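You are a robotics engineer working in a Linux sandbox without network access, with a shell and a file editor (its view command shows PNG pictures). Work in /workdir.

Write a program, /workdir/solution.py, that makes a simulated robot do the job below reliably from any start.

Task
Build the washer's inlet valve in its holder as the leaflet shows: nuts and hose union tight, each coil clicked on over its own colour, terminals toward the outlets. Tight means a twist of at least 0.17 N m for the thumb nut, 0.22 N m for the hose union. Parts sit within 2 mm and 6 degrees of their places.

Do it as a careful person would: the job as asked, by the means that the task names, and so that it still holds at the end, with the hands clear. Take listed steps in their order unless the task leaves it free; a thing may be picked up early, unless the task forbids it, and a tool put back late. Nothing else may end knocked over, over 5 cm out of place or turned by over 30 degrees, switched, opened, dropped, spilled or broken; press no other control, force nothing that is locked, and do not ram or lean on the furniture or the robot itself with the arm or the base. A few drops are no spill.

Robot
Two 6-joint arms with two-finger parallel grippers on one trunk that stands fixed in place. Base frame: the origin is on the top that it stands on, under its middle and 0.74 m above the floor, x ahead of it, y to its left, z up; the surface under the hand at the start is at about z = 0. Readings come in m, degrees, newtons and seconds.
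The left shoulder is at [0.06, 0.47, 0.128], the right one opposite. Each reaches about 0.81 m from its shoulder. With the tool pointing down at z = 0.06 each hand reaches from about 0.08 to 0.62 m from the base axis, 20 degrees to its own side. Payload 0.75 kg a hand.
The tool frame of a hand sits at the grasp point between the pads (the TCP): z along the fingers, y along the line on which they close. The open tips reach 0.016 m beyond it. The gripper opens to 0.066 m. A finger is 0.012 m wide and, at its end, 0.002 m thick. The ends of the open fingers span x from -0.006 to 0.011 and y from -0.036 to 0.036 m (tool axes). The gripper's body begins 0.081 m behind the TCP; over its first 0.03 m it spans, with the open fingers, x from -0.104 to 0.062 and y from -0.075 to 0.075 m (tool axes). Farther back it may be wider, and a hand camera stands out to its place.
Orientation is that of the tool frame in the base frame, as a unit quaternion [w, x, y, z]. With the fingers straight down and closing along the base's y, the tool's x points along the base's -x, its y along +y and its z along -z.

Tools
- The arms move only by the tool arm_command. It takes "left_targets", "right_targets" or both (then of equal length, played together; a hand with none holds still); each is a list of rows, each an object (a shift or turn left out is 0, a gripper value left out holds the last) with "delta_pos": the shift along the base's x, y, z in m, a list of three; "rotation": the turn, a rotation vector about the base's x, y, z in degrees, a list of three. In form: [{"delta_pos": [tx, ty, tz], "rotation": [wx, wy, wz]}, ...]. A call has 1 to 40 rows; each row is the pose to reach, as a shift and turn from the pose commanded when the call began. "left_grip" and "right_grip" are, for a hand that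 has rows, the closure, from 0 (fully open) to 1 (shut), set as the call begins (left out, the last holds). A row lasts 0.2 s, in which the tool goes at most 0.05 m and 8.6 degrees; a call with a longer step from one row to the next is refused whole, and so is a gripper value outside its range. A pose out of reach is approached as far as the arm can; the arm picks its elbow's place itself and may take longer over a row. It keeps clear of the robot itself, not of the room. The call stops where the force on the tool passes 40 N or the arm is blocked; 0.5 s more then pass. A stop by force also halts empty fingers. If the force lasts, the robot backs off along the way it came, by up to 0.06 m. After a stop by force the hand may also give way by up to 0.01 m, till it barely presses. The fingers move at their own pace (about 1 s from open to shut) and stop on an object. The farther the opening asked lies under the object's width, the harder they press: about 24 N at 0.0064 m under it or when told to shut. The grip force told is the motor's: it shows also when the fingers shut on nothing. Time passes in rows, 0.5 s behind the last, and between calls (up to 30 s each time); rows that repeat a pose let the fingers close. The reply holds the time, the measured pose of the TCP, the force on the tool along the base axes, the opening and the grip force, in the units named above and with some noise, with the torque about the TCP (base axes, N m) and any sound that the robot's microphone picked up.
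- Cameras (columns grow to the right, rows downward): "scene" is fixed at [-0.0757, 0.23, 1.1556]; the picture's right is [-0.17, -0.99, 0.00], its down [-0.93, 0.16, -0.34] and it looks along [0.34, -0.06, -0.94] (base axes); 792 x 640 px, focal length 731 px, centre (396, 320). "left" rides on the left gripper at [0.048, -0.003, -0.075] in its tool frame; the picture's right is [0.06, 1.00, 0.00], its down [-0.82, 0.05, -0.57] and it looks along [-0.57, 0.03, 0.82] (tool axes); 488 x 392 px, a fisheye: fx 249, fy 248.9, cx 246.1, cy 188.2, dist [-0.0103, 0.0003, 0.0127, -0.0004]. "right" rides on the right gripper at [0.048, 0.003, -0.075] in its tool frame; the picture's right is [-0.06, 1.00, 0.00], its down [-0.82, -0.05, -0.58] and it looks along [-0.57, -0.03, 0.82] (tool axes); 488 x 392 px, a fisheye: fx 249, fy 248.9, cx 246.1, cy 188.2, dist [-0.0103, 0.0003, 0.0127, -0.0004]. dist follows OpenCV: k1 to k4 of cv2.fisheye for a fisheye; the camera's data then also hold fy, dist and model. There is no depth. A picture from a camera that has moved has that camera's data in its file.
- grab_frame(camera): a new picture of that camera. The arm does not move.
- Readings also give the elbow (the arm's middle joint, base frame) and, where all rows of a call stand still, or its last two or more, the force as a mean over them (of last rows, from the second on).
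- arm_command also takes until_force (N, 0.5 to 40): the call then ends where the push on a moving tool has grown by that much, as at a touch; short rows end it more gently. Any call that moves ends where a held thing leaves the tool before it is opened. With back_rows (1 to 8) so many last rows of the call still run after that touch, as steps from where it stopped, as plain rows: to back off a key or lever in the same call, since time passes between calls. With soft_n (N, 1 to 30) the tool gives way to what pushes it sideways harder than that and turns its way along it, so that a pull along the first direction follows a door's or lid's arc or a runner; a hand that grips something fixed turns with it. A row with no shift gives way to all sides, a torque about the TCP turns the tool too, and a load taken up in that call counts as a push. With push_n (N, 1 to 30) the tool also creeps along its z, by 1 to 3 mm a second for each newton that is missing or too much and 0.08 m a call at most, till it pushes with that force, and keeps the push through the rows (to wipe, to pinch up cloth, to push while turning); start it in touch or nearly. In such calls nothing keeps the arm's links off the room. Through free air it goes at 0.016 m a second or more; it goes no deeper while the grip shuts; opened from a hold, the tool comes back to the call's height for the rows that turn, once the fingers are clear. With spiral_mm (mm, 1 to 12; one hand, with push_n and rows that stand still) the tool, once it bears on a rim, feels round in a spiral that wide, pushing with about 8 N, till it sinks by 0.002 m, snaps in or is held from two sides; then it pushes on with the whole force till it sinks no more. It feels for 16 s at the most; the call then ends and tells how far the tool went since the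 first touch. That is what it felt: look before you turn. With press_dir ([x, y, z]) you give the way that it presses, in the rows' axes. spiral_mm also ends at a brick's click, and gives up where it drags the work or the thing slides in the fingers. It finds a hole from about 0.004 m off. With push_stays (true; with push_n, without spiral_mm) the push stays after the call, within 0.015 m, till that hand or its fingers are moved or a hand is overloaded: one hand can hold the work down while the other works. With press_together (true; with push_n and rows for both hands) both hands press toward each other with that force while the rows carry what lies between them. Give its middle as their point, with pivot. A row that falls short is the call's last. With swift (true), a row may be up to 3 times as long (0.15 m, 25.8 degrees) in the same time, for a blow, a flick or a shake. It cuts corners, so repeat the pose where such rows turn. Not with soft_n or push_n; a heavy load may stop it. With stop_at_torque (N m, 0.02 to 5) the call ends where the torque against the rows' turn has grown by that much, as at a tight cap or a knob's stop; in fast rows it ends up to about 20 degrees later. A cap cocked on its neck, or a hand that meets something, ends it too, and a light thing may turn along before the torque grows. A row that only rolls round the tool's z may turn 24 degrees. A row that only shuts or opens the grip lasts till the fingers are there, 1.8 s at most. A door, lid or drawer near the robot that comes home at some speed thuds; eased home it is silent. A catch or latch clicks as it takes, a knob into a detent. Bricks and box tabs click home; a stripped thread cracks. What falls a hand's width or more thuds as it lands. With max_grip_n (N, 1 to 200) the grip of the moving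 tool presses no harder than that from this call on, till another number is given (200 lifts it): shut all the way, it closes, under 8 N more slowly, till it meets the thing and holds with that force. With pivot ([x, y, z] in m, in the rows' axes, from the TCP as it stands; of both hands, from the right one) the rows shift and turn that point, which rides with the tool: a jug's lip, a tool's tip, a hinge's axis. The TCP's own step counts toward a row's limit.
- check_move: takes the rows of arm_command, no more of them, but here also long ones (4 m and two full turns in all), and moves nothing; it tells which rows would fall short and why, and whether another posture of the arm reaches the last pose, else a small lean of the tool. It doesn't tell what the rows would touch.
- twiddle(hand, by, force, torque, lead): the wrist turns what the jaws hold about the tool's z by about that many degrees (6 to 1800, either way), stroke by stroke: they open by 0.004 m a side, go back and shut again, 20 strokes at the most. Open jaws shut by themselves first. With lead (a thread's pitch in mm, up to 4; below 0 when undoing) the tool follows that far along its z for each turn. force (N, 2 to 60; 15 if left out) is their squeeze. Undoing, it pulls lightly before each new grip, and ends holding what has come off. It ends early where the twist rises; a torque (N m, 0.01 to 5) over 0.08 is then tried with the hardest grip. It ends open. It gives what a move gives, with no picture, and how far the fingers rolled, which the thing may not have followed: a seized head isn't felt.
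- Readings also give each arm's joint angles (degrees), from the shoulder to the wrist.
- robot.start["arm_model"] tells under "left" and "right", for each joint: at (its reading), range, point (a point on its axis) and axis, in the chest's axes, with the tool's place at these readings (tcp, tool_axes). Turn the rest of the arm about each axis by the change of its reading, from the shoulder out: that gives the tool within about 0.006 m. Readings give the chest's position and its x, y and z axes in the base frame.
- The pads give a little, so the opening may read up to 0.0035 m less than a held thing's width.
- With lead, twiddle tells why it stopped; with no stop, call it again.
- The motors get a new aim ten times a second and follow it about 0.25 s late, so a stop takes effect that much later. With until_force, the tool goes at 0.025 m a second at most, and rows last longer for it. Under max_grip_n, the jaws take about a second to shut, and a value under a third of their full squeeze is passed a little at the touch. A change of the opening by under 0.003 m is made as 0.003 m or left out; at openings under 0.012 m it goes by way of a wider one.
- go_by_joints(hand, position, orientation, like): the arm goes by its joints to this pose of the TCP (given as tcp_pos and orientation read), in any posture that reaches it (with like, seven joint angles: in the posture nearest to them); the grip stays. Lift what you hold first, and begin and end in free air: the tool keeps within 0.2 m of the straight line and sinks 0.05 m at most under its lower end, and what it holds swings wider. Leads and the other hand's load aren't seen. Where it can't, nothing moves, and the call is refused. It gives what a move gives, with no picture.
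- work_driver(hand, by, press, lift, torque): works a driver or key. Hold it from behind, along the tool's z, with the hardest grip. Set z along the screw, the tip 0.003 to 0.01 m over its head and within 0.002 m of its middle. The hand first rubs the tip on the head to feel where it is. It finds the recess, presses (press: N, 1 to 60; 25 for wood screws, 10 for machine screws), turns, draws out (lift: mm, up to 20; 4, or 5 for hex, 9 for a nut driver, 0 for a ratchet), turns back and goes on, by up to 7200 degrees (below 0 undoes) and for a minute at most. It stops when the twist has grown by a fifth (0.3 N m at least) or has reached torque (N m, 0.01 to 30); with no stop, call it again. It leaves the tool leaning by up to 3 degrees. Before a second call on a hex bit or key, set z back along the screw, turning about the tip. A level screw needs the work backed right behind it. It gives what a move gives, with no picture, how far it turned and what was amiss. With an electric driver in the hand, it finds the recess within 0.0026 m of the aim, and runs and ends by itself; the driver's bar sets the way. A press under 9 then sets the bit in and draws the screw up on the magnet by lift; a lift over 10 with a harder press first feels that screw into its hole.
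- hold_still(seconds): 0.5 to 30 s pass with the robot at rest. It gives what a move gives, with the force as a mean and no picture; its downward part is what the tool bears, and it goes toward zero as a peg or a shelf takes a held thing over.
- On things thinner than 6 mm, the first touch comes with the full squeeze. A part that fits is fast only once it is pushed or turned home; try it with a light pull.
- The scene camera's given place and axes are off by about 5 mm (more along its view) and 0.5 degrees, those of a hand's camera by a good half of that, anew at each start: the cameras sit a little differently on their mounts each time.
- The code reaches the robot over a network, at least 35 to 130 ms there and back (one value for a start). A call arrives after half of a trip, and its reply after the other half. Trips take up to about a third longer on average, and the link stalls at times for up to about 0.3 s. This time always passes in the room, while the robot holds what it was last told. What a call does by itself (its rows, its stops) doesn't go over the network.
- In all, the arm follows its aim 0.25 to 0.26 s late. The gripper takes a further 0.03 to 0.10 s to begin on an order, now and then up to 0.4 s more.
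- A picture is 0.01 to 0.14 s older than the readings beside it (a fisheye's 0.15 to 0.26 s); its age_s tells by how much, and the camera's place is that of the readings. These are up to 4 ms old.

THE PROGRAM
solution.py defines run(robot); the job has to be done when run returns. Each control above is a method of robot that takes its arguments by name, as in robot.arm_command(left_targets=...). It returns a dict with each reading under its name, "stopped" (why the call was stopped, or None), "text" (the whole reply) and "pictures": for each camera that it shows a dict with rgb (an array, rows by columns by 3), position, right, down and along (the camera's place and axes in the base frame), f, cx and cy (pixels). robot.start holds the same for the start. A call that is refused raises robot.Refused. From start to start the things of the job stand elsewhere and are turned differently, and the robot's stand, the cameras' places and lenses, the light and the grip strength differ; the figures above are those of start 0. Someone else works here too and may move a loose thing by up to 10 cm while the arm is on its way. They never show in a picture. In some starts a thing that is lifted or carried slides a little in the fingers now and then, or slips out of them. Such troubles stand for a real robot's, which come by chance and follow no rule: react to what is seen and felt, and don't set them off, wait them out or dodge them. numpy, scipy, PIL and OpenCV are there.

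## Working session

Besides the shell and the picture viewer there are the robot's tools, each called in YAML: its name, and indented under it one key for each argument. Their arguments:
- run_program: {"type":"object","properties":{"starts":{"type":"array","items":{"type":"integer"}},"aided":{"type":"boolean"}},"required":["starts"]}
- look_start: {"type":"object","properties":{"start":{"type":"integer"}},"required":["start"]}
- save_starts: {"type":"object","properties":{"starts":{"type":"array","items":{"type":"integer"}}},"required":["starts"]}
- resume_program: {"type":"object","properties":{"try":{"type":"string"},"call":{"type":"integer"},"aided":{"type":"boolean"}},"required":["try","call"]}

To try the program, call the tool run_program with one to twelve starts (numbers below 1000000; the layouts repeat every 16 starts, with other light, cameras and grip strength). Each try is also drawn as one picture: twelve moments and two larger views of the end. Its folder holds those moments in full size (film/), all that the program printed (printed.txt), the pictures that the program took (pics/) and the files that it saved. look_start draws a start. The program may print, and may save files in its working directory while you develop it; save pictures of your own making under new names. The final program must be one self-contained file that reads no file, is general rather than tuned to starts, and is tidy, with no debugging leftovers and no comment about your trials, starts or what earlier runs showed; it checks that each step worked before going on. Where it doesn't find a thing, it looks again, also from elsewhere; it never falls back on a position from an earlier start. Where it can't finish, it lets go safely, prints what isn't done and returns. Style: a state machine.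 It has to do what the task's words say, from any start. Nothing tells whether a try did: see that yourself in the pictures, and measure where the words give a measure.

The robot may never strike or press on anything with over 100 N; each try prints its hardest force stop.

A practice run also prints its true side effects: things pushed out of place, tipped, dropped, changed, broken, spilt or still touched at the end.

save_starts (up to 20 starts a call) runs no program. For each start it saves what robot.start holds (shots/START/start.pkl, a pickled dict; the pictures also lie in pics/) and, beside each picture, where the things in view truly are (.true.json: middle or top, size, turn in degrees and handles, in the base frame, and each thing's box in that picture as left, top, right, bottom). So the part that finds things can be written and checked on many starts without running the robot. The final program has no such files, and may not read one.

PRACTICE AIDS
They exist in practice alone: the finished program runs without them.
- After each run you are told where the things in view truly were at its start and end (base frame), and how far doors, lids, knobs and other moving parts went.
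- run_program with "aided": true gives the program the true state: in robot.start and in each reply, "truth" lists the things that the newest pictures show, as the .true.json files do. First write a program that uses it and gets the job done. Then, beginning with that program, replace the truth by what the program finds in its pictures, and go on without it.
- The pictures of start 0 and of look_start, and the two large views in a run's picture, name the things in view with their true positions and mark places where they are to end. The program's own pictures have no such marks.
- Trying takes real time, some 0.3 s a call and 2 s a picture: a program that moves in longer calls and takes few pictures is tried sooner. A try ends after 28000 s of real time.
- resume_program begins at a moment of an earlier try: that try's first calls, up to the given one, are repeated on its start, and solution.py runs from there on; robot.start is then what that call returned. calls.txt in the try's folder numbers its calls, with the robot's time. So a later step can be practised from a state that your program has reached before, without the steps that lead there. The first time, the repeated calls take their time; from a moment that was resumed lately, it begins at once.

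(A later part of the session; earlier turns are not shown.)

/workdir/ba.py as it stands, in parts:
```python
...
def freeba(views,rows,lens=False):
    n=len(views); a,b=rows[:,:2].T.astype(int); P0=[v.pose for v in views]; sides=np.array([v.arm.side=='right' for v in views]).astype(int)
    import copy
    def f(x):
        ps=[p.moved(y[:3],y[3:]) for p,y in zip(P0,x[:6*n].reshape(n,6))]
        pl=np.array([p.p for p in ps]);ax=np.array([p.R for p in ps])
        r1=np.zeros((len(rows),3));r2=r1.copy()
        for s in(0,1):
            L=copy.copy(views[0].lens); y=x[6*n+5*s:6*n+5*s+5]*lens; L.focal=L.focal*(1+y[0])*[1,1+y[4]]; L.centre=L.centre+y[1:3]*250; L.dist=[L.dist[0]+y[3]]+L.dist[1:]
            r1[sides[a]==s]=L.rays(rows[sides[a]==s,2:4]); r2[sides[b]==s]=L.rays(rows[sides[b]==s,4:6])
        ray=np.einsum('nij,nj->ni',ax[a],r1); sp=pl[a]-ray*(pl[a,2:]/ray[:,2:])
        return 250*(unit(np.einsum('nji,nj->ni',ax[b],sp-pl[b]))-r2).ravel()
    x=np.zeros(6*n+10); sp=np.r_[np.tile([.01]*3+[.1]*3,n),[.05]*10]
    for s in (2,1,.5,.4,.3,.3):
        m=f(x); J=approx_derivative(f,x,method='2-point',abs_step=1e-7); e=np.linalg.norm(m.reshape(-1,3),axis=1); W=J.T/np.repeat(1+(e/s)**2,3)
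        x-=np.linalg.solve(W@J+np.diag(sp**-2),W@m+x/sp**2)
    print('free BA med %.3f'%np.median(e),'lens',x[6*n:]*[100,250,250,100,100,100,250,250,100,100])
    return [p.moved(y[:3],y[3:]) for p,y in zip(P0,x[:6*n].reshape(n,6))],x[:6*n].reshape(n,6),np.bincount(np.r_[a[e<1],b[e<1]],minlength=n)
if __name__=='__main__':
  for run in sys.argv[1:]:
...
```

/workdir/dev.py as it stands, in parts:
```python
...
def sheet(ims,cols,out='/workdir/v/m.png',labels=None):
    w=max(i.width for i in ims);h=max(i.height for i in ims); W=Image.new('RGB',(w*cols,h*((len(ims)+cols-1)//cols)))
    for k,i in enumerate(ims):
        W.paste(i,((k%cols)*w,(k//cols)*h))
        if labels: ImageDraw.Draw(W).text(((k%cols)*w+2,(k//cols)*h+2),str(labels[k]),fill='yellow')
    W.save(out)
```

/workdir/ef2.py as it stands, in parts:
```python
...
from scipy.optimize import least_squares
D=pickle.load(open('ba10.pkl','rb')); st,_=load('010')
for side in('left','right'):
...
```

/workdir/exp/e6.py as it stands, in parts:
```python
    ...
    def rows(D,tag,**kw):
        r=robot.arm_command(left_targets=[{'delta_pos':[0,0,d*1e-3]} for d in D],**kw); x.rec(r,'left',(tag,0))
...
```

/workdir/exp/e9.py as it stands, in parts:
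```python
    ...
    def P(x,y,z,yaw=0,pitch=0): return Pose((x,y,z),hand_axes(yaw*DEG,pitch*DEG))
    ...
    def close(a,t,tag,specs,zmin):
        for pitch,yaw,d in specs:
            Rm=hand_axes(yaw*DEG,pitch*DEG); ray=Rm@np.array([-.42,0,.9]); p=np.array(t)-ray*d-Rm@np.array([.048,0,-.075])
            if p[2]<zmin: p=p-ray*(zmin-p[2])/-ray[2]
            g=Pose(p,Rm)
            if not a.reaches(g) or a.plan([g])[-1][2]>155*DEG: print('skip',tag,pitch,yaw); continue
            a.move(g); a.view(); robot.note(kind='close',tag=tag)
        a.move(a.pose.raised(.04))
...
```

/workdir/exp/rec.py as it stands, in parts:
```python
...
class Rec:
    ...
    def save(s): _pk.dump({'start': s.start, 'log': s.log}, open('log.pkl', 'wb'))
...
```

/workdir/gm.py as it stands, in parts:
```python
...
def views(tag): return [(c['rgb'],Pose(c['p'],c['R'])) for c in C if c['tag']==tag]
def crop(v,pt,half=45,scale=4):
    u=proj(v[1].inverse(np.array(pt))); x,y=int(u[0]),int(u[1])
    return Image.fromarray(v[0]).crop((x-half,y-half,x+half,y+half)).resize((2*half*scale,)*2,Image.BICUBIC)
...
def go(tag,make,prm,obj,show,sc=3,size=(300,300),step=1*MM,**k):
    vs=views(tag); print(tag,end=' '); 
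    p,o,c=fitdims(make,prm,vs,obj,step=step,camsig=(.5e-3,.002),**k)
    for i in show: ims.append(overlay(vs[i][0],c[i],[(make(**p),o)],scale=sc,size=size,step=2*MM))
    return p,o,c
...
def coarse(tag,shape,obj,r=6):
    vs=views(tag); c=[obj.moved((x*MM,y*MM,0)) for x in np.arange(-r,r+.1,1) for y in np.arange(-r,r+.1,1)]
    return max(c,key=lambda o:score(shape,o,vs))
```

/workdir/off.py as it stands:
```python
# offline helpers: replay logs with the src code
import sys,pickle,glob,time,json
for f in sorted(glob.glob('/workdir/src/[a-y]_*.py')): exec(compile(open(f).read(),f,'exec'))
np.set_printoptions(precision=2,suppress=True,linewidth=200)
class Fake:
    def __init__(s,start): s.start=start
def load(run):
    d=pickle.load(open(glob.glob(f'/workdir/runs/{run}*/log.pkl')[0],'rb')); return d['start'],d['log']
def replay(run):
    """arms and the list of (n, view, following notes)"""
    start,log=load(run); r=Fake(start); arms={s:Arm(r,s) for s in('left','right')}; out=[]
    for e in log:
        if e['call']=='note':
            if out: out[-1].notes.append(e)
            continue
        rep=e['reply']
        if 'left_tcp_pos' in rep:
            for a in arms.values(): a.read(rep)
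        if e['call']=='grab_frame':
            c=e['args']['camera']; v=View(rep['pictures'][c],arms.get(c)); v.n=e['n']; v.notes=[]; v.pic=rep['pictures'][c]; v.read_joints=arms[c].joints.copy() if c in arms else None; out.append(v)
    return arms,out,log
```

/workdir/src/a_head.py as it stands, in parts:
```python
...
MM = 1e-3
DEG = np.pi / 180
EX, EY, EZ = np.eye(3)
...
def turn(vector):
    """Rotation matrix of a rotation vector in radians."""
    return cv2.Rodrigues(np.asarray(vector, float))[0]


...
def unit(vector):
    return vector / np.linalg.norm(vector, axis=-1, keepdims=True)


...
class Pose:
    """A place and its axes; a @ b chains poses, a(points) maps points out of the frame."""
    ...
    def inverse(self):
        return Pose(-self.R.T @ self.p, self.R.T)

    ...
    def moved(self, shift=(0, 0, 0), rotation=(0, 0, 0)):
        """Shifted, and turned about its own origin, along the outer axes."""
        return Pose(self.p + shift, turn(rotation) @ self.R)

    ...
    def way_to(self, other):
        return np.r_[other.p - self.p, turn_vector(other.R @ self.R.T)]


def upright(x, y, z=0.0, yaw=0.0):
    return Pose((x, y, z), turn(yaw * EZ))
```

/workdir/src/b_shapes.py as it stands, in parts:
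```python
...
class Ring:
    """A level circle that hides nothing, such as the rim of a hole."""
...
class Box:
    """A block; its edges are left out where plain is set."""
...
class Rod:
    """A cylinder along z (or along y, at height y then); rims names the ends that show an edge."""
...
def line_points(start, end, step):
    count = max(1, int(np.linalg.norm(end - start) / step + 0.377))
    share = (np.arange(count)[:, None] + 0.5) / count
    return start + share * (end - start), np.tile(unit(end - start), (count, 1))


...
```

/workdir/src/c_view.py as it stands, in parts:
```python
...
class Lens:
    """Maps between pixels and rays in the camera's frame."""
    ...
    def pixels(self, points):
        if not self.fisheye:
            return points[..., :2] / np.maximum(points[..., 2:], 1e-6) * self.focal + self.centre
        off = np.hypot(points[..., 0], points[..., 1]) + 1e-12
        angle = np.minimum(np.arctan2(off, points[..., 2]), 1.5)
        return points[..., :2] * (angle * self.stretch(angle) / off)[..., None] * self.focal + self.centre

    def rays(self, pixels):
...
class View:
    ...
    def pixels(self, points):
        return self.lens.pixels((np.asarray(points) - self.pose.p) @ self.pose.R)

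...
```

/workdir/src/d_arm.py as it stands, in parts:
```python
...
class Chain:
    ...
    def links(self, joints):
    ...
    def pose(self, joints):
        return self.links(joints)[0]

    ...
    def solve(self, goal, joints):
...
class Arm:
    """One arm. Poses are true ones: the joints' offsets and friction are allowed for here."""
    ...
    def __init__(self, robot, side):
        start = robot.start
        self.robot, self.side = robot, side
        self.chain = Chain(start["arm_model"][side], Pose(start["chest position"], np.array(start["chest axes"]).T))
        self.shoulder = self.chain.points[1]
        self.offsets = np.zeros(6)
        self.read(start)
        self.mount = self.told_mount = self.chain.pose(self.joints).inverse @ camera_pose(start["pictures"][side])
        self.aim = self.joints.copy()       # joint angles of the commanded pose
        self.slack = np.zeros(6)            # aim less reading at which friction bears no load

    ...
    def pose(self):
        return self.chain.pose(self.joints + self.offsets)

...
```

View /workdir/v/m.png

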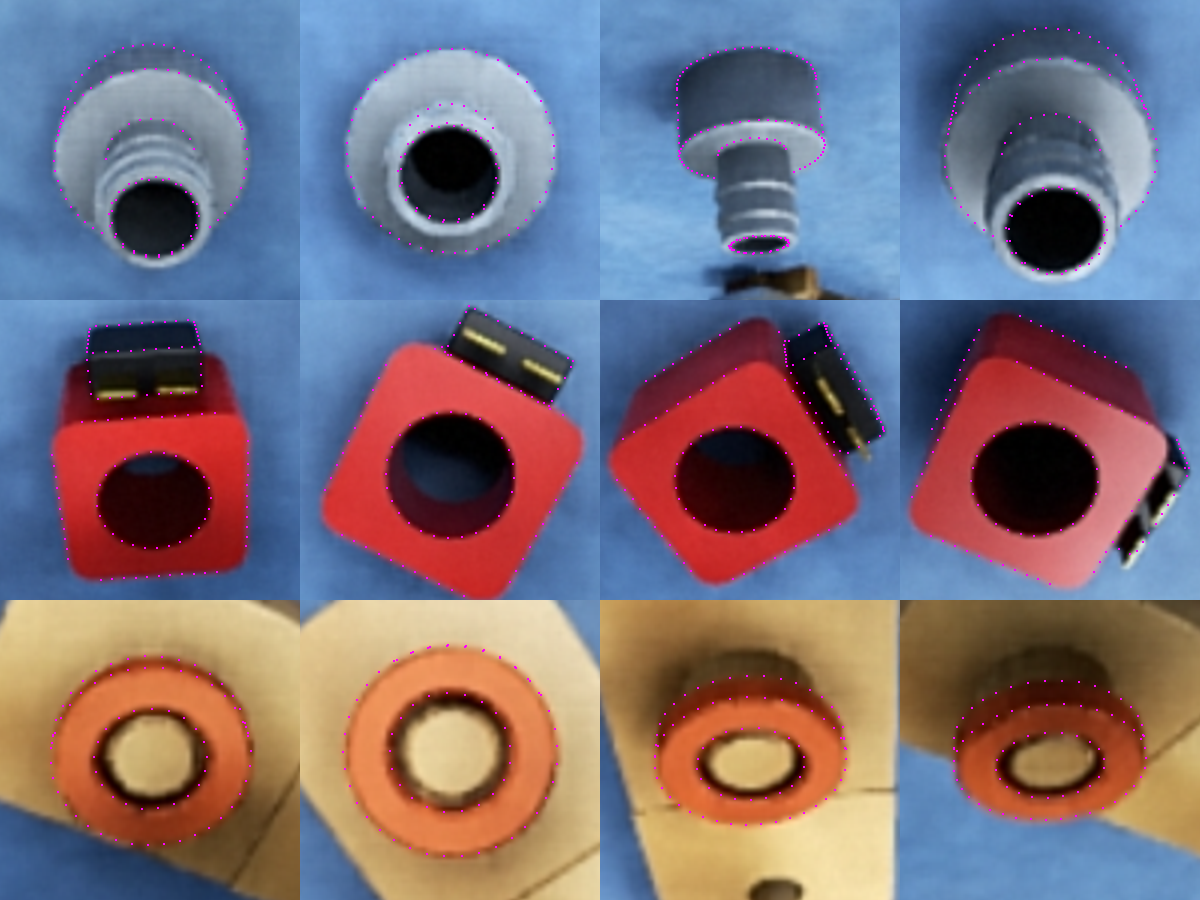

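```bash
cd /workdir
cat > t.py <<'EOF'
from gm import *
vs=views('plate'); b=views('body'); h=views('holder')
im=lambda v,box=(0,0,488,260):Image.fromarray(v[0]).crop(box).resize((int((box[2]-box[0])*1.45),int((box[3]-box[1])*1.45)),Image.BICUBIC)
sheet([im(vs[1]),im(vs[3]),im(b[1]),im(b[4]),im(b[2]),im(b[6])],2)
EOF
python3 t.py
```

```text
(no output)
```

View /workdir/v/m.png

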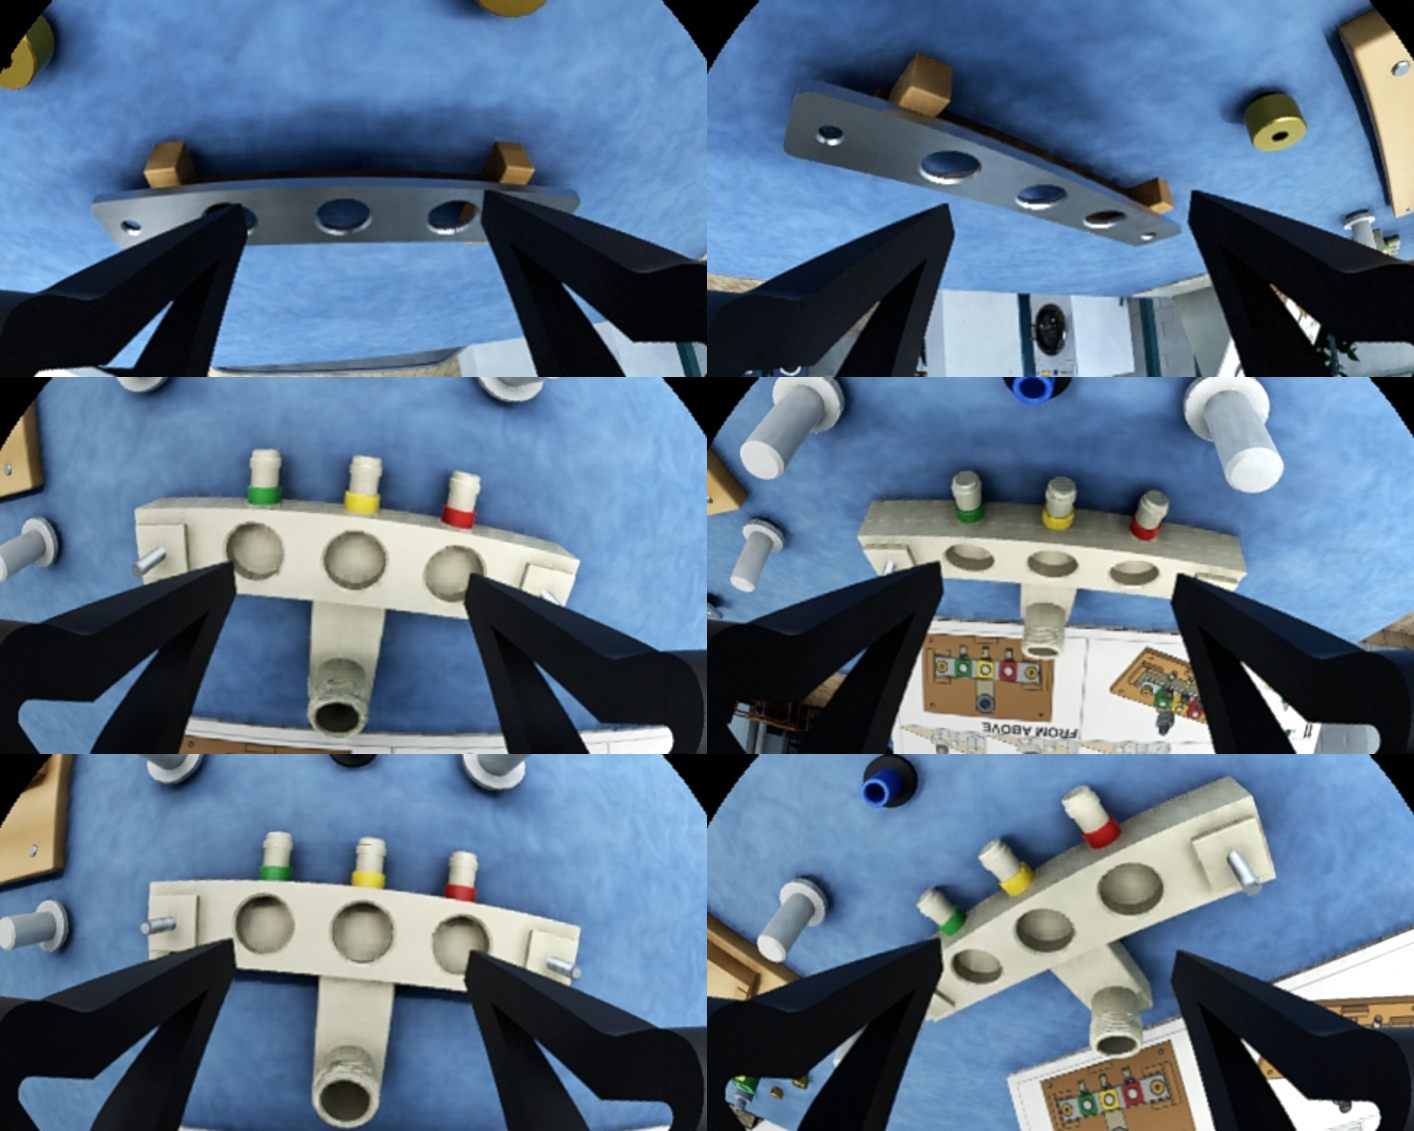

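```bash
cd /workdir && cat > t.py <<'EOF'
from gm import *
R2=(4,3,3,2,2,1.5,1.5,1.5)
def body(L,W,H,p,rb,zb,xs,pw,ph,rs,hs,aw,ay,ah,iy,ir,ii,ih,oz,orr,oy,o2,oy2):
    S=[Box((-L,L),(-W,W),(0,H)),Box((-aw,aw),(W,ay),(0,ah)),Rod(ir,(ah,ih),y=iy,rims=(1,)),Ring(ii,ih,y=iy)]
    for k in(-1,0,1): S+=[Ring(rb,H,x=k*p),Rod(orr,(-W,-oy),x=k*p,y=oz,along_y=True,rims=(1,)),Rod(o2,(-oy,-oy2),x=k*p,y=oz,along_y=True,rims=(1,))]
    for k in(-1,1): S+=[Box((k*xs-pw,k*xs+pw),(-pw,pw),(H,ph)),Rod(rs,(ph,hs),x=k*xs,rims=(1,))]
    return S
p=dict(L=94,W=18,H=24,p=40,rb=12.2,zb=15,xs=81,pw=12,ph=27,rs=3,hs=47,aw=16,ay=77,ah=17,iy=63,ir=13.2,ii=9.5,ih=42,oz=9,orr=6.6,oy=25.5,o2=5.6,oy2=40)
go('body',body,p,coarse('body',body(**p),upright(.416,.3705,0,-92*DEG),3),(1,4,6,7),sc=2,size=(700,480),reaches=R2,step=2*MM)
def plate(L,W,z0,z1,p,rb,xs,rs):
    return [Box((-L,L),(-W,W),(z0,z1))]+[Ring(rb,z1,x=k*p) for k in(-1,0,1)]+[Ring(rs,z1,x=k*xs) for k in(-1,1)]
p=dict(L=93,W=16,z0=14,z1=18,p=40,rb=9.5,xs=81,rs=4)
go('plate',plate,p,coarse('plate',plate(**p),upright(.496,-.067,0,-100.5*DEG),4),(1,3),sc=2,size=(700,300),reaches=R2,step=2*MM)
sheet(ims,2)
EOF
python3 t.py
```

```text
body {'L': 95.22, 'W': 18.43, 'H': 22.59, 'p': 40.39, 'rb': 12.14, 'zb': 15.0, 'xs': 81.4, 'pw': 12.14, 'ph': 26.34, 'rs': 2.87, 'hs': 46.04, 'aw': 15.99, 'ay': 77.39, 'ah': 16.54, 'iy': 63.51, 'ir': 13.34, 'ii': 9.84, 'ih': 41.86, 'oz': 8.24, 'orr': 6.68, 'oy': 25.58, 'o2': 5.58, 'oy2': 40.34} obj [417.33 371.26   0.  ] -92.0 mad 0.27
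plate {'L': 92.2, 'W': 16.0, 'z0': 14.19, 'z1': 18.22, 'p': 39.96, 'rb': 9.75, 'xs': 79.91, 'rs': 3.97} obj [495.62 -62.82   0.  ] -99.42 mad 0.18
```

View /workdir/v/m.png

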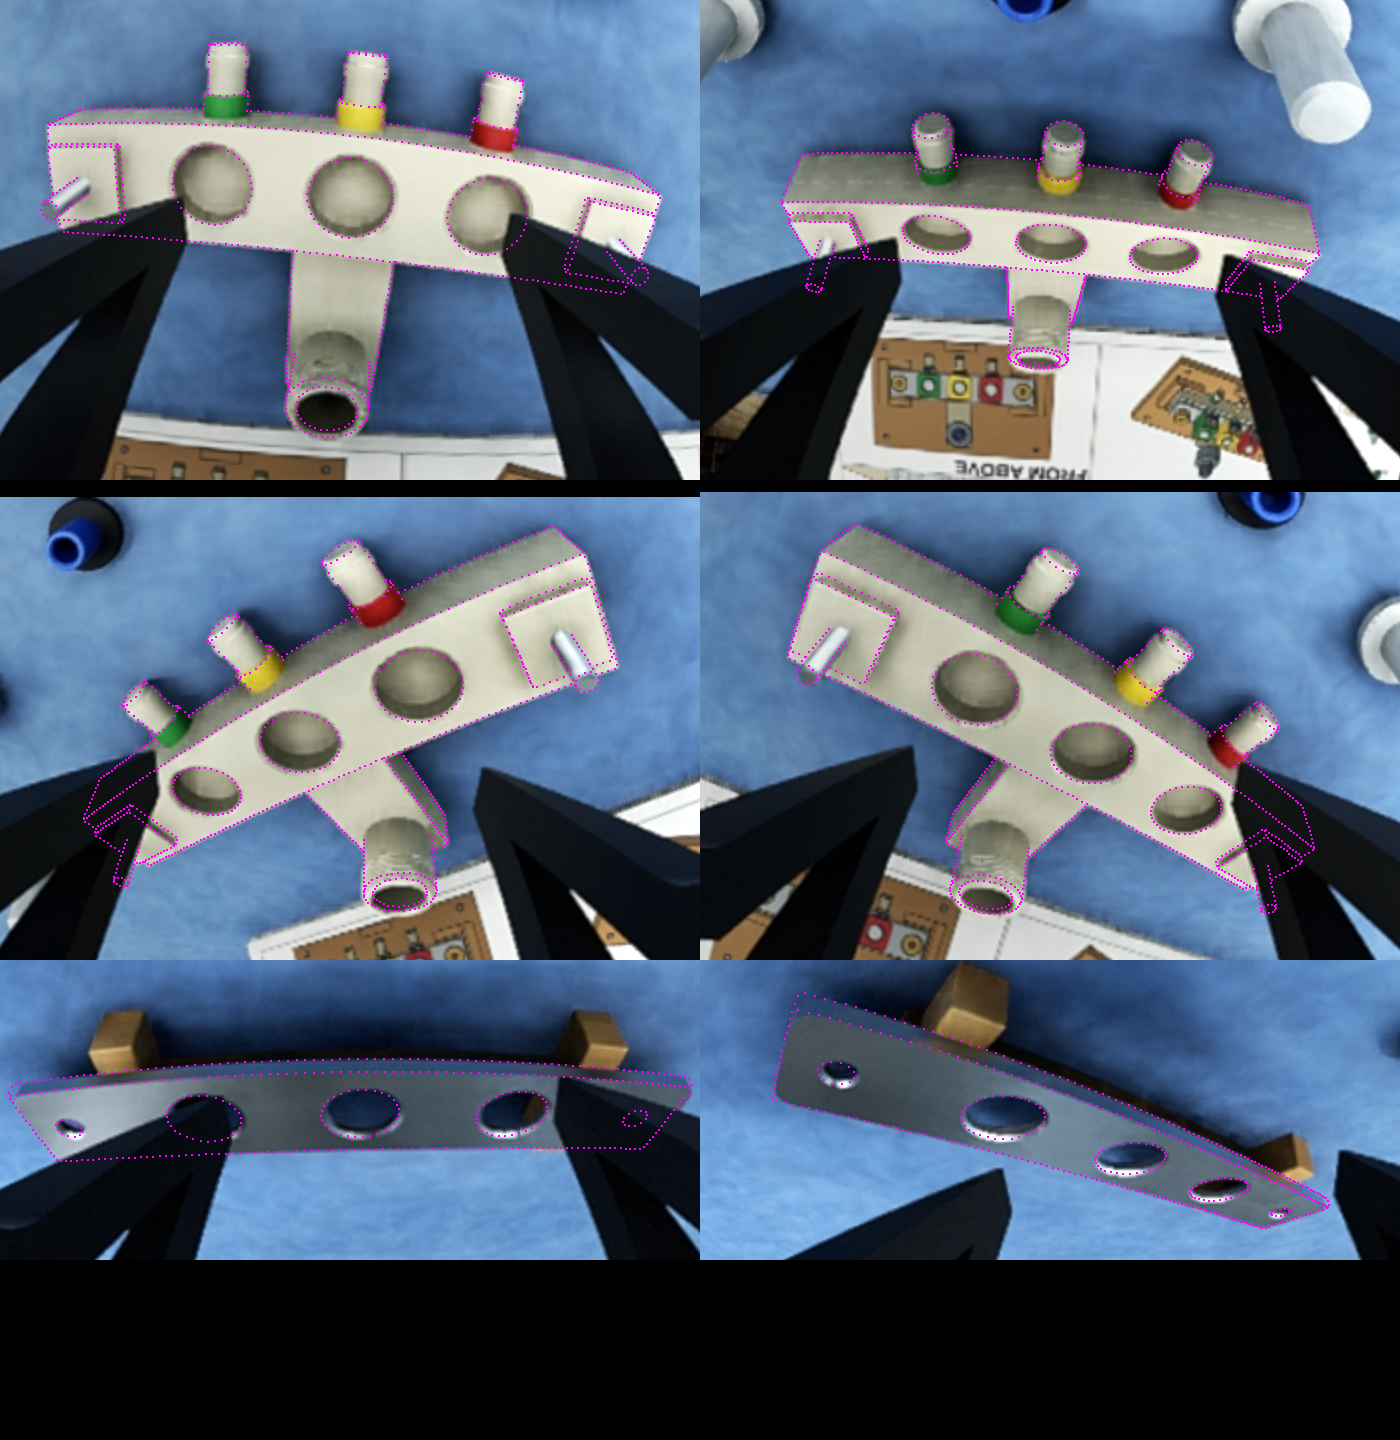

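```bash
cd /workdir && cat > ef3.py <<'EOF'
from off import *
from scipy.optimize import least_squares
D=pickle.load(open('ba10.pkl','rb')); st,_=load('010')
print(st['arm_model']['left'],st['chest axes'])
for side in('left','right'):
  for mode in range(3):
    a=Arm(Fake(st),side); M=Pose(*D['mounts'][side]); al=[v for v in D['views'] if v['side']==side]
    vs=[v for v in al if v['cnt']>25]; S=Pose(a.shoulder)
    def f(x):
        out=[]
        for v in vs:
            q=v['q']+x[:6]
            c=a.chain.pose(q)@M.moved(x[6:9],x[9:12]); G=turn(x[12]*EZ); g=Pose(G@v['p']*(1+x[15])+[x[13],x[14],0],G@v['R'])
            if mode: c=S.moved((0,0,x[18]*(mode>1)),(x[16],x[17],0))@S.inverse@c
            out.append(c.way_to(g)*np.repeat([1000,150],3))
        return np.r_[np.ravel(out),x*np.r_[[8]*6,[80]*3,[50]*3,[50]*4,[8]*3]]
    r=least_squares(f,np.zeros(19),loss='soft_l1',f_scale=.5); e=r.fun[:6*len(vs)].reshape(-1,6); e[:,3:]*=57.3/150; x=r.x
    print(side,'rms',e.std(0),np.degrees(x[:6]),x[6:9]*1000,np.degrees(x[9:12]),'tilt',np.degrees(x[16:18]),x[18]*1000,'scale',x[15]*100)
EOF
python3 ef3.py
```

```text
{'at': [49.37, 0.82, 0.0, 80.07, 0.0, 99.94, 49.21], 'range': [[-175.0, 175.0], [-104.0, 70.0], [0.0, 0.0], [2.0, 178.0], [-175.0, 175.0], [-105.0, 126.0], [-175.0, 175.0]], 'point': [[0.06, 0.47, -0.048], [0.06, 0.47, 0.0], [0.06, 0.47, 0.0], [0.1016, 0.4216, 0.2992], [0.2302, 0.2717, 0.3308], [0.2945, 0.1968, 0.3466], [0.2935, 0.1979, 0.2419]], 'axis': [[0.0, 0.0, -1.0], [0.7589, 0.6512, 0.0], [0.0, 0.0, 0.0], [0.7589, 0.6512, 0.0], [-0.643, 0.7493, -0.1583], [0.7589, 0.6512, -0.0001], [0.0095, -0.011, 0.9999]], 'slides': [False, False, False, False, False, False, False], 'tcp': [0.2926, 0.199, 0.1469], 'tool_axes': [[-1.0, 0.0019, 0.0087], [0.002, 0.9999, 0.011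], [-0.0087, 0.011, -0.9999]]} [[1.0, 0.0, 0.0], [0.0, 1.0, 0.0], [0.0, 0.0, 1.0]]
left rms [0.39 0.4  0.44 0.16 0.09 0.07] [-1.12 -0.32  0.13  2.34  0.09 -1.31] [-3.25  1.82  0.38] [-0.11 -0.19  0.02] tilt [0. 0.] 0.0 scale -0.02055001438617796
left rms [0.31 0.34 0.22 0.12 0.08 0.08] [-1.09 -0.47  0.11  2.14  0.12 -1.21] [-3.26  1.85  0.35] [-0.17 -0.26  0.02] tilt [-0.05  0.33] 0.0 scale -0.022061677765748265
left rms [0.31 0.34 0.22 0.12 0.08 0.07] [-1.09 -0.45  0.15  2.14  0.08 -1.21] [-3.24  1.85  0.61] [-0.18 -0.26  0.02] tilt [-0.05  0.32] 0.48317364572101085 scale -0.020186628661144006
right rms [0.27 0.21 0.21 0.06 0.07 0.07] [ 0.65 -0.08  0.09 -0.97 -1.52  4.1 ] [-3.09 -1.5   3.31] [ 0.05 -0.09  0.08] tilt [0. 0.] 0.0 scale 0.1690895968326596
right rms [0.26 0.21 0.17 0.06 0.07 0.07] [ 0.65 -0.14  0.11 -1.01 -1.51  4.12] [-3.1  -1.52  3.35] [ 0.07 -0.1   0.08] tilt [-0.01  0.08] 0.0 scale 0.1568210545577862
right rms [0.26 0.21 0.17 0.06 0.07 0.07] [ 0.65 -0.13  0.12 -1.01 -1.52  4.12] [-3.09 -1.53  3.41] [ 0.07 -0.1   0.08] tilt [-0.    0.08] 0.11970761988629168 scale 0.15985793205932644
```

```bash
cd /workdir && cat > ef4.py <<'EOF'
from off import *
D=pickle.load(open('ba10.pkl','rb')); st,_=load('010'); rows=D['rows']; V=D['views']; n=len(V)
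arms={s:Arm(Fake(st),s) for s in('left','right')}; M={s:Pose(*D['mounts'][s]) for s in arms}; lens=Lens(st['pictures']['left'])
a,b=rows[:,:2].T.astype(int); first,second=lens.rays(rows[:,2:4]),lens.rays(rows[:,4:6])
def tau(ch,q):
    T,pt,ax=ch.links(q)
    C=[(1,(pt[1]+pt[2])/2,0.8),(2,(pt[2]+pt[4])/2,0.9),(4,pt[4]+T.R[:,2]*0.08,0.8)]
    return np.array([sum(np.cross(c-pt[j],[0,0,-9.81*m])@ax[j] for l,c,m in C if l>=j) for j in range(6)])
for v in V: v['t']=tau(arms[v['side']].chain,v['q'])
K=6+6+6+6+18+6
def cam(v,x):
    A=arms[v['side']]; ch=A.chain; S=Pose(A.shoulder); mv=S.moved(x[12:15],x[15:18])@S.inverse; q=v['q']+x[:6]+x[18:24]*v['t']+x[42:48]*(v['q']-ch.start)
    for j in range(6):
        r=turn(x[24+3*j:27+3*j])@turn(ch.axes[j]*(q[j]-ch.start[j])); mv=mv@Pose(ch.points[j]-r@ch.points[j],r)
    return mv@ch.tool@M[v['side']].moved(x[6:9],x[9:12])
def miss(pa,Ra,pb,Rb):
    ray=np.einsum('nij,nj->ni',Ra,first); sp=pa-ray*(pa[:,2:]/ray[:,2:]); return 250*(unit(np.einsum('nji,nj->ni',Rb,sp-pb))-second)
def fit(name,base=(0,0,0,0,0,0),sag=0,link=0,gain=0,wob=(.2*MM,.05*DEG)):
    sp=np.r_[np.tile(np.r_[[2*DEG]*6,[3*MM]*3,[.3*DEG]*3,base,[sag*DEG]*6,[link*DEG]*18,[gain]*6],2),np.tile(np.repeat(wob,3),n)]+1e-9; x=np.zeros(len(sp)); own=[int(v['side']=='right') for v in V]
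    for s in(8,4,2,1,.6,.4,.4,.4):
        G=np.hstack([np.zeros((6*n,2*K)),np.eye(6*n)]); P=[]
        for i,v in enumerate(V):
            y=x[own[i]*K:own[i]*K+K]; c=cam(v,y); w=x[2*K+6*i:2*K+6*i+6]; P.append(c.moved(w[:3],w[3:]))
            if s in(8,2):
                v['G']=np.array([c.way_to(cam(v,y+1e-6*e))/1e-6 if sp[k]>1e-8 else np.zeros(6) for k,e in enumerate(np.eye(K))]).T
            G[6*i:6*i+6,own[i]*K:own[i]*K+K]=v['G']
        p=np.array([c.p for c in P]);R=np.array([c.R for c in P]); m=miss(p[a],R[a],p[b],R[b]); J=np.zeros((len(a),3,n,6)); ii=np.arange(len(a))
        for k,e in enumerate(np.eye(6)*1e-6):
            p2=p+e[:3];R2=turn(e[3:])@R
            J[ii,:,a,k]=(miss(p2[a],R2[a],p[b],R[b])-m)/1e-6; J[ii,:,b,k]=(miss(p[a],R[a],p2[b],R2[b])-m)/1e-6
        e=np.linalg.norm(m,axis=1); J=J.reshape(-1,6*n); W=J.T/np.repeat(1+(e/s)**2,3)/.25**2
        H=G.T@(W@J)@G+np.diag(sp**-2); x-=np.linalg.solve(H,G.T@(W@m.ravel())+x/sp**2)
    sd=np.sqrt(np.diag(np.linalg.inv(H))); w=x[2*K:].reshape(n,6)
    print(name,'cost %.0f'%((np.log(1+(e/s)**2)*s*s/.25**2).sum()+((x/sp)**2).sum()),'med %.3f'%np.median(e),'wob',w[:,:3].std(0)*1000,np.degrees(w[:,3:].std(0)))
    for k in(0,1):
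        y=x[k*K:k*K+K]; z=sd[k*K:k*K+K]; print('   off',np.degrees(y[:6]),'mount',y[6:9]*1000,np.degrees(y[9:12]),'base',y[12:15]*1000,np.degrees(y[15:18]),'+-',np.degrees(z[15:17]),*(['sag',np.degrees(y[18:24])] if sag else []),*(['link',np.degrees(y[24:42])] if link else []),*(['gain',y[42:]*100] if gain else []))
    return x,P
if __name__=='__main__':
    fit('plain'); B=(0,0,0,.3*DEG,.3*DEG,0); fit('tilt',B); B2=(2*MM,2*MM,2*MM,.3*DEG,.3*DEG,0); fit('tilt+shift',B2); fit('sag',B,sag=.3); fit('link',B,link=.3); fit('gain',B,gain=.005)
EOF
time python3 ef4.py
```

```text
plain cost 5641 med 0.233 wob [0.17 0.16 0.19] [0.04 0.03 0.04]
   off [-1.11 -0.35  0.11  2.25  0.08 -1.29] mount [-3.28  1.98  0.44] [-0.1  -0.21  0.01] base [0. 0. 0.] [0. 0. 0.] +- [0. 0.]
   off [ 0.56 -0.1   0.13 -1.01 -1.51  4.07] mount [-3.11 -1.6   3.43] [ 0.04 -0.08  0.1 ] base [0. 0. 0.] [0. 0. 0.] +- [0. 0.]
tilt cost 5309 med 0.226 wob [0.15 0.13 0.14] [0.03 0.02 0.03]
   off [-1.07 -0.45  0.12  2.11  0.12 -1.21] mount [-3.2   1.89  0.31] [-0.16 -0.26  0.01] base [0. 0. 0.] [-0.08  0.33  0.  ] +- [0.03 0.03]
   off [ 0.61 -0.18  0.17 -1.01 -1.51  4.07] mount [-3.09 -1.63  3.41] [ 0.04 -0.09  0.1 ] base [0. 0. 0.] [-0.05  0.03  0.  ] +- [0.03 0.03]
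tilt+shift cost 5232 med 0.225 wob [0.13 0.11 0.13] [0.02 0.02 0.02]
   off [-1.01 -0.43  0.14  2.11  0.06 -1.2 ] mount [-3.19  1.86  0.62] [-0.17 -0.26  0.01] base [0.11 0.74 0.67] [-0.1   0.36  0.  ] +- [0.03 0.03]
   off [ 0.68 -0.1   0.12 -1.   -1.54  4.09] mount [-3.08 -1.54  3.64] [ 0.05 -0.08  0.1 ] base [-0.1  -0.74  0.54] [-0.03  0.03  0.  ] +- [0.03 0.03]
sag cost 5251 med 0.225 wob [0.13 0.12 0.13] [0.02 0.02 0.02]
   off [-1.04 -0.57  0.17  2.11  0.1  -1.21] mount [-3.2   1.88  0.24] [-0.17 -0.26  0.01] base [0. 0. 0.] [-0.07  0.37  0.  ] +- [0.03 0.03] sag [ 0.    0.01  0.   -0.21 -0.18  0.  ]
   off [ 0.65 -0.33  0.17 -1.01 -1.54  4.07] mount [-3.09 -1.62  3.45] [ 0.05 -0.08  0.1 ] base [0. 0. 0.] [-0.07  0.04  0.  ] +- [0.03 0.03] sag [ 0.    0.01  0.02 -0.17 -0.11  0.  ]
link cost 5242 med 0.226 wob [0.13 0.11 0.13] [0.02 0.02 0.02]
   off [-1.06 -0.4  -0.    2.04  0.06 -1.15] mount [-3.21  1.85  0.44] [-0.18 -0.27  0.01] base [0. 0. 0.] [0.37 0.15 0.  ] +- [0.18 0.21] link [-0.46  0.15  0.02  0.01 -0.02  0.02  0.05 -0.06 -0.01  0.12  0.14 -0.15 -0.03  0.04  0.04 -0.06  0.05 -0.02]
   off [ 0.6  -0.11  0.08 -0.99 -1.45  4.02] mount [-3.12 -1.56  3.44] [ 0.05 -0.08  0.1 ] base [0. 0. 0.] [-0.42  0.01  0.  ] +- [0.18 0.21] link [ 0.41  0.01  0.01  0.02  0.02  0.01  0.    0.01 -0.   -0.05  0.03 -0.05  0.   -0.05  0.04  0.04 -0.05 -0.09]
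gain cost 5218 med 0.225 wob [0.12 0.11 0.13] [0.02 0.02 0.02]
   off [-1.03 -0.51  0.27  2.12  0.09 -1.21] mount [-3.25  1.86  0.29] [-0.17 -0.26  0.01] base [0. 0. 0.] [-0.12  0.34  0.  ] +- [0.04 0.03] gain [ 0.07  0.03 -0.09  0.04  0.07 -0.  ]
   off [ 0.68 -0.24  0.38 -1.   -1.56  4.08] mount [-3.13 -1.57  3.5 ] [ 0.05 -0.08  0.1 ] base [0. 0. 0.] [-0.03  0.03  0.  ] +- [0.04 0.03] gain [ 0.05  0.05 -0.12  0.04  0.   -0.01]
real	0m10.114s
user	0m15.931s
sys	0m0.718s
```

```bash
cd /workdir
cat > t.py <<'EOF'
from ef4 import *
from PIL import Image,ImageDraw
x,P=fit('tilt+shift',(2*MM,2*MM,2*MM,.3*DEG,.3*DEG,0),wob=(.15*MM,.04*DEG))
pickle.dump([dict(rgb=v['rgb'],p=c.p,R=c.R,tag=v['tag'],side=v['side'],n=v['n']) for v,c in zip(V,P)],open('close.pkl','wb'))
m=M['left'].moved(x[6:9],x[9:12]); m2=M['right'].moved(x[K+6:K+9],x[K+9:K+12]); pickle.dump({'left':(m.p,m.R),'right':(m2.p,m2.R)},open('mount0.pkl','wb'))
a2,V2,_=replay('011'); G=[v for v in V2 if v.notes and v.notes[0]['kind']=='grip']; print([v.opening for v in G])
W=Image.new('RGB',(976*1+0,784*2//2+0))
ims=[Image.fromarray((255*(v.rgb/255.)**.6).astype(np.uint8)).crop((0,100,488,392)).resize((732,438),Image.BICUBIC) for v in G]
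W=Image.new('RGB',(1464,876))
for k,i in enumerate([0,2,3,4]): W.paste(ims[i],(k%2*732,k//2*438))
W.save('v/m.png')
EOF
python3 t.py
```

```text
tilt+shift cost 5345 med 0.228 wob [0.11 0.09 0.11] [0.02 0.02 0.02]
   off [-1.   -0.42  0.14  2.11  0.06 -1.2 ] mount [-3.21  1.86  0.64] [-0.17 -0.25  0.01] base [0.11 0.75 0.67] [-0.11  0.35  0.  ] +- [0.03 0.02]
   off [ 0.67 -0.11  0.13 -1.   -1.55  4.09] mount [-3.07 -1.54  3.68] [ 0.05 -0.08  0.1 ] base [-0.11 -0.74  0.62] [-0.04  0.03  0.  ] +- [0.03 0.02]
[0.066, 0.0501, 0.033, 0.016, 0.0]
```

View /workdir/v/m.png

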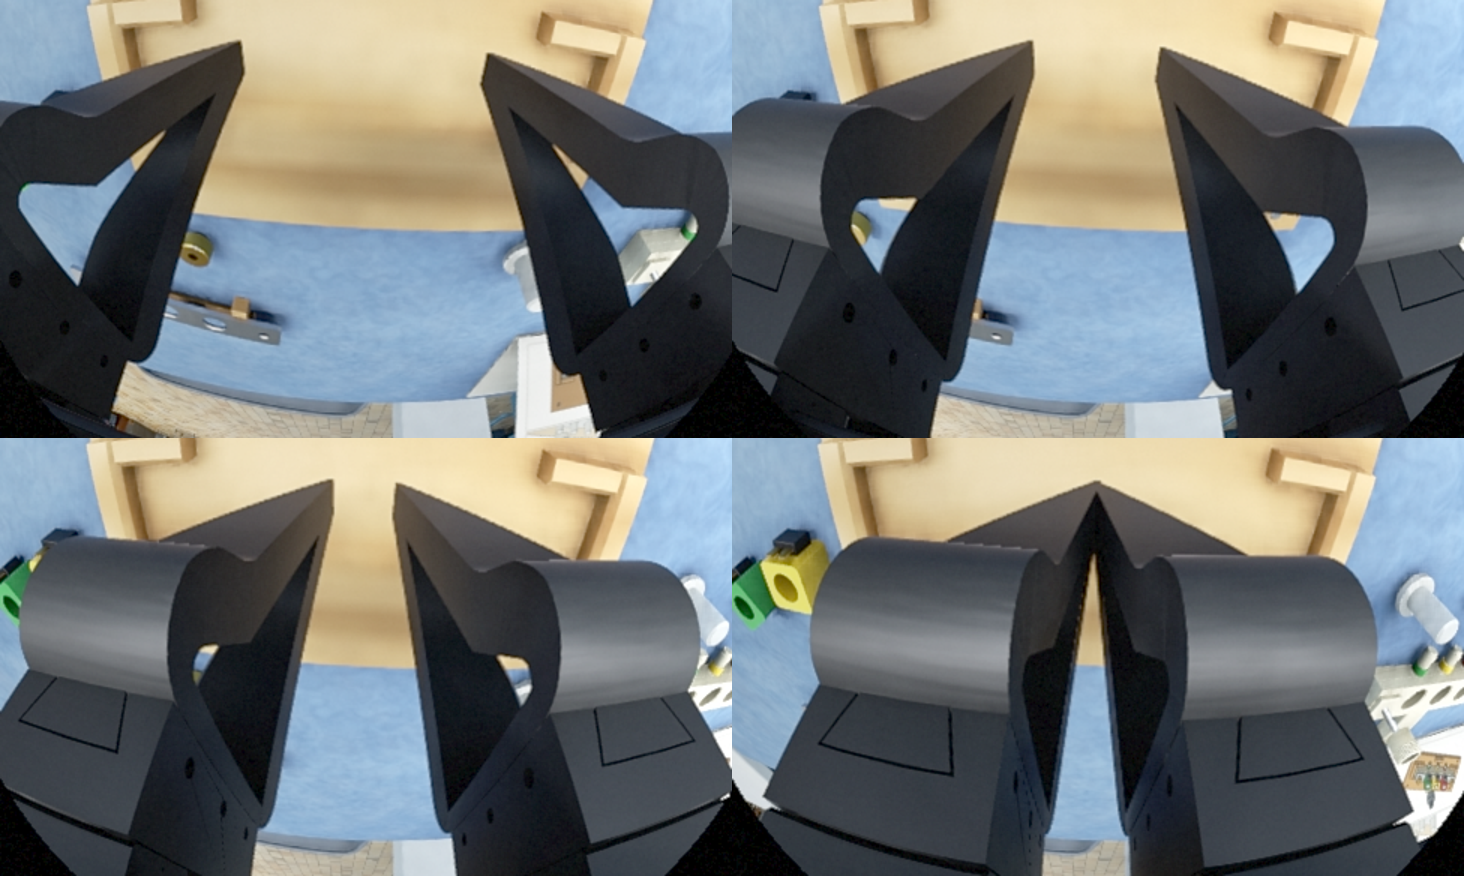

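```bash
cd /workdir && cat > t.py <<'EOF'
from off import *
from scipy.optimize import least_squares
from PIL import Image,ImageDraw
M=Pose(*pickle.load(open('mount0.pkl','rb'))['left']); a2,V2,_=replay('011'); G=[v for v in V2 if v.notes and v.notes[0]['kind']=='grip']; lens=G[0].lens
def tri(name,obs):
    f=lambda p:np.concatenate([lens.pixels(M.inverse(np.array([p[0],s*(p[1]+o/2),p[2]])*MM))-[(u+.5)/1.5-.5,(v+.5)/1.5+99.5] for s,o,u,v in obs])
    r=least_squares(f,[0,5,0]); print(name,r.x,np.abs(r.fun).max())
tri('A',[(-1,66,241,41),(-1,33,300,41),(-1,16,332,42),(1,66,488,54),(1,33,430,47),(1,16,398,45)])
tri('B',[(-1,66,244,70),(-1,33,301,71),(-1,16,333,73),(1,66,482,83),(1,33,425,78),(1,16,393,76)])
tri('C',[(-1,66,153,348),(-1,33,232,368),(-1,16,272,378),(1,66,553,362),(1,33,478,378),(1,16,436,382)])
tri('knuckle in',[(-1,33,150,108),(-1,16,215,109),(-1,0,298,112),(1,33,590,127),(1,16,520,122),(1,0,435,118)])
tri('knuckle out',[(-1,33,22,99),(-1,16,70,100),(-1,0,135,100),(1,33,700,130),(1,16,652,125),(1,0,588,122)])
tri('knuckle side',[(-1,16,20,200),(-1,0,80,195),(1,16,700,225),(1,0,645,222)])
tri('recess',[(-1,66,215,92),(-1,33,282,93),(-1,16,321,94),(1,66,510,106),(1,33,443,102),(1,16,407,100)])
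tri('valley',[(-1,66,110,115),(-1,33,197,119),(-1,16,248,121),(1,66,625,140),(1,33,542,134),(1,16,485,131)])
print(M.p*1000)
EOF
python3 t.py
```

```text
A [ 7.84  0.68 17.46] 0.6451262108722915
B [-0.39  0.15 15.73] 0.5975489844661581
C [-25.18   6.77 -53.81] 2.638105117642283
knuckle in [ 26.1    6.4  -45.71] 3.8295070312424713
knuckle out [ 29.47  20.01 -49.96] 4.966849841778924
knuckle side [ 24.94  23.41 -58.56] 5.889064795344751
recess [ 3.04  1.59 -2.46] 0.8388494860258788
valley [ 16.44   8.19 -33.37] 4.503664356804265
[ 44.34  -1.19 -74.18]
```

```bash
cd /workdir && cat > t.py <<'EOF'
from off import *
from PIL import Image,ImageDraw
MM_=pickle.load(open('mount0.pkl','rb'));M=Pose(*MM_['left']); a2,V2,_=replay('011'); G=[v for v in V2 if v.notes and v.notes[0]['kind']=='grip']; lens=G[0].lens
def onface(u,v,o):
    r=M.R@lens.rays(np.array([(u+.5)/1.5-.5,(v+.5)/1.5+99.5])); n=np.array([1,0,.17]); t=(np.array([7.8,0,17])*MM-M.p)@n/(r@n); p=(M.p+t*r)*1000; p[1]=abs(p[1])-o/2; return p
for u,v,o in((215,102,0),(290,72,0),(515,113,0),(160,102,16),(560,120,16),(110,103,33),(235,41,66),(495,55,66),(327,43,16)): print(onface(u,v,o))
WEDGE=[[(x,y,16.5) for x in(-.6,7.9) for y in(0,1.4)],[(-26.5,6,-56),(20,6,-56),(20,36,-56),(-26.5,36,-56)]]
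def mask(lens,mount,opening):
    m=np.zeros((392,488),np.uint8)
    for s in(-1,1):
        for poly in ([(-.6,0,16.5),(7.9,0,16.5),(7.9,1.2,16.5),(15.5,23,-28),(15.5,60,-28),(0,70,-90),(-40,0,-110),(-26.5,6,-56),(-7,.3,-2)],[(27.5,5.5,-46),(29.5,21,-49),(27,26,-56),(0,50,-90),(0,5.5,-90)]):
            P=np.array(poly,float); P=np.vstack([line_points(a*MM,b*MM,3*MM)[0] for a,b in zip(P,np.roll(P,-1,0))]+[]); P[:,1]=s*(P[:,1]+opening/2)
            cv2.fillPoly(m,[lens.pixels(mount.inverse(P)).round().astype(np.int32)],1)
    return m
ims=[]
for v in (G[0],G[2],G[3],G[4]):
    m=cv2.dilate(mask(lens,M,v.opening),np.ones((3,3))); im=(255*(v.rgb/255.)**.6).astype(np.uint8); im[(m-cv2.erode(m,np.ones((3,3))))>0]=(255,0,255); ims.append(im[100:])
Image.fromarray(np.vstack([np.hstack(ims[:2]),np.hstack(ims[2:])])).resize((1220,730)).save('v/m.png')
EOF
python3 t.py
```

```text
[ 15.26  23.43 -26.86]
[ 12.44  14.42 -10.31]
[ 15.01  24.44 -25.44]
[ 15.36  25.32 -27.46]
[ 15.3   24.36 -27.12]
[ 15.51  26.99 -28.36]
[ 7.72  2.29 17.46]
[ 7.9   2.49 16.43]
[ 7.87  1.83 16.6 ]
```

View /workdir/v/m.png

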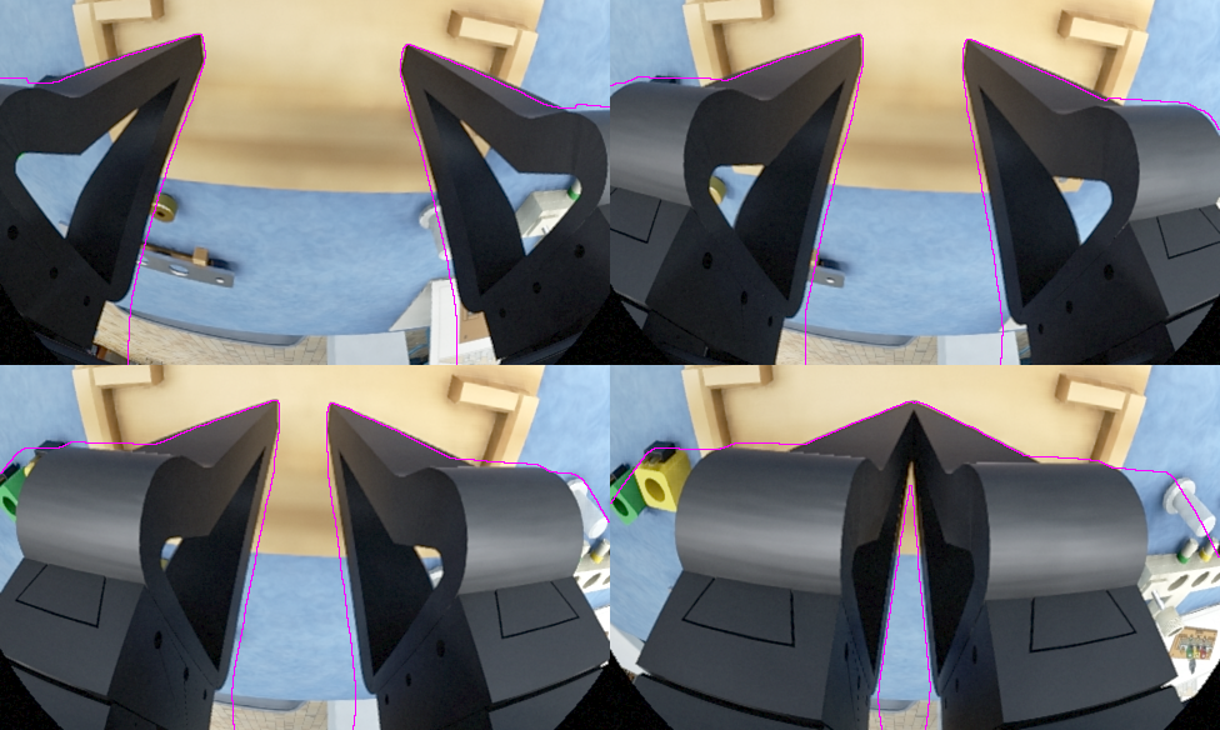

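```bash
cd /workdir
cat > t.py <<'EOF'
from gm import *
h=views('holder')
im=lambda v,box=(20,0,470,250):Image.fromarray(v[0]).crop(box).resize((int((box[2]-box[0])*1.55),int((box[3]-box[1])*1.55)),Image.BICUBIC)
sheet([im(h[i]) for i in(0,2,3,6,11,13)],2)
EOF
python3 t.py
```

```text
(no output)
```

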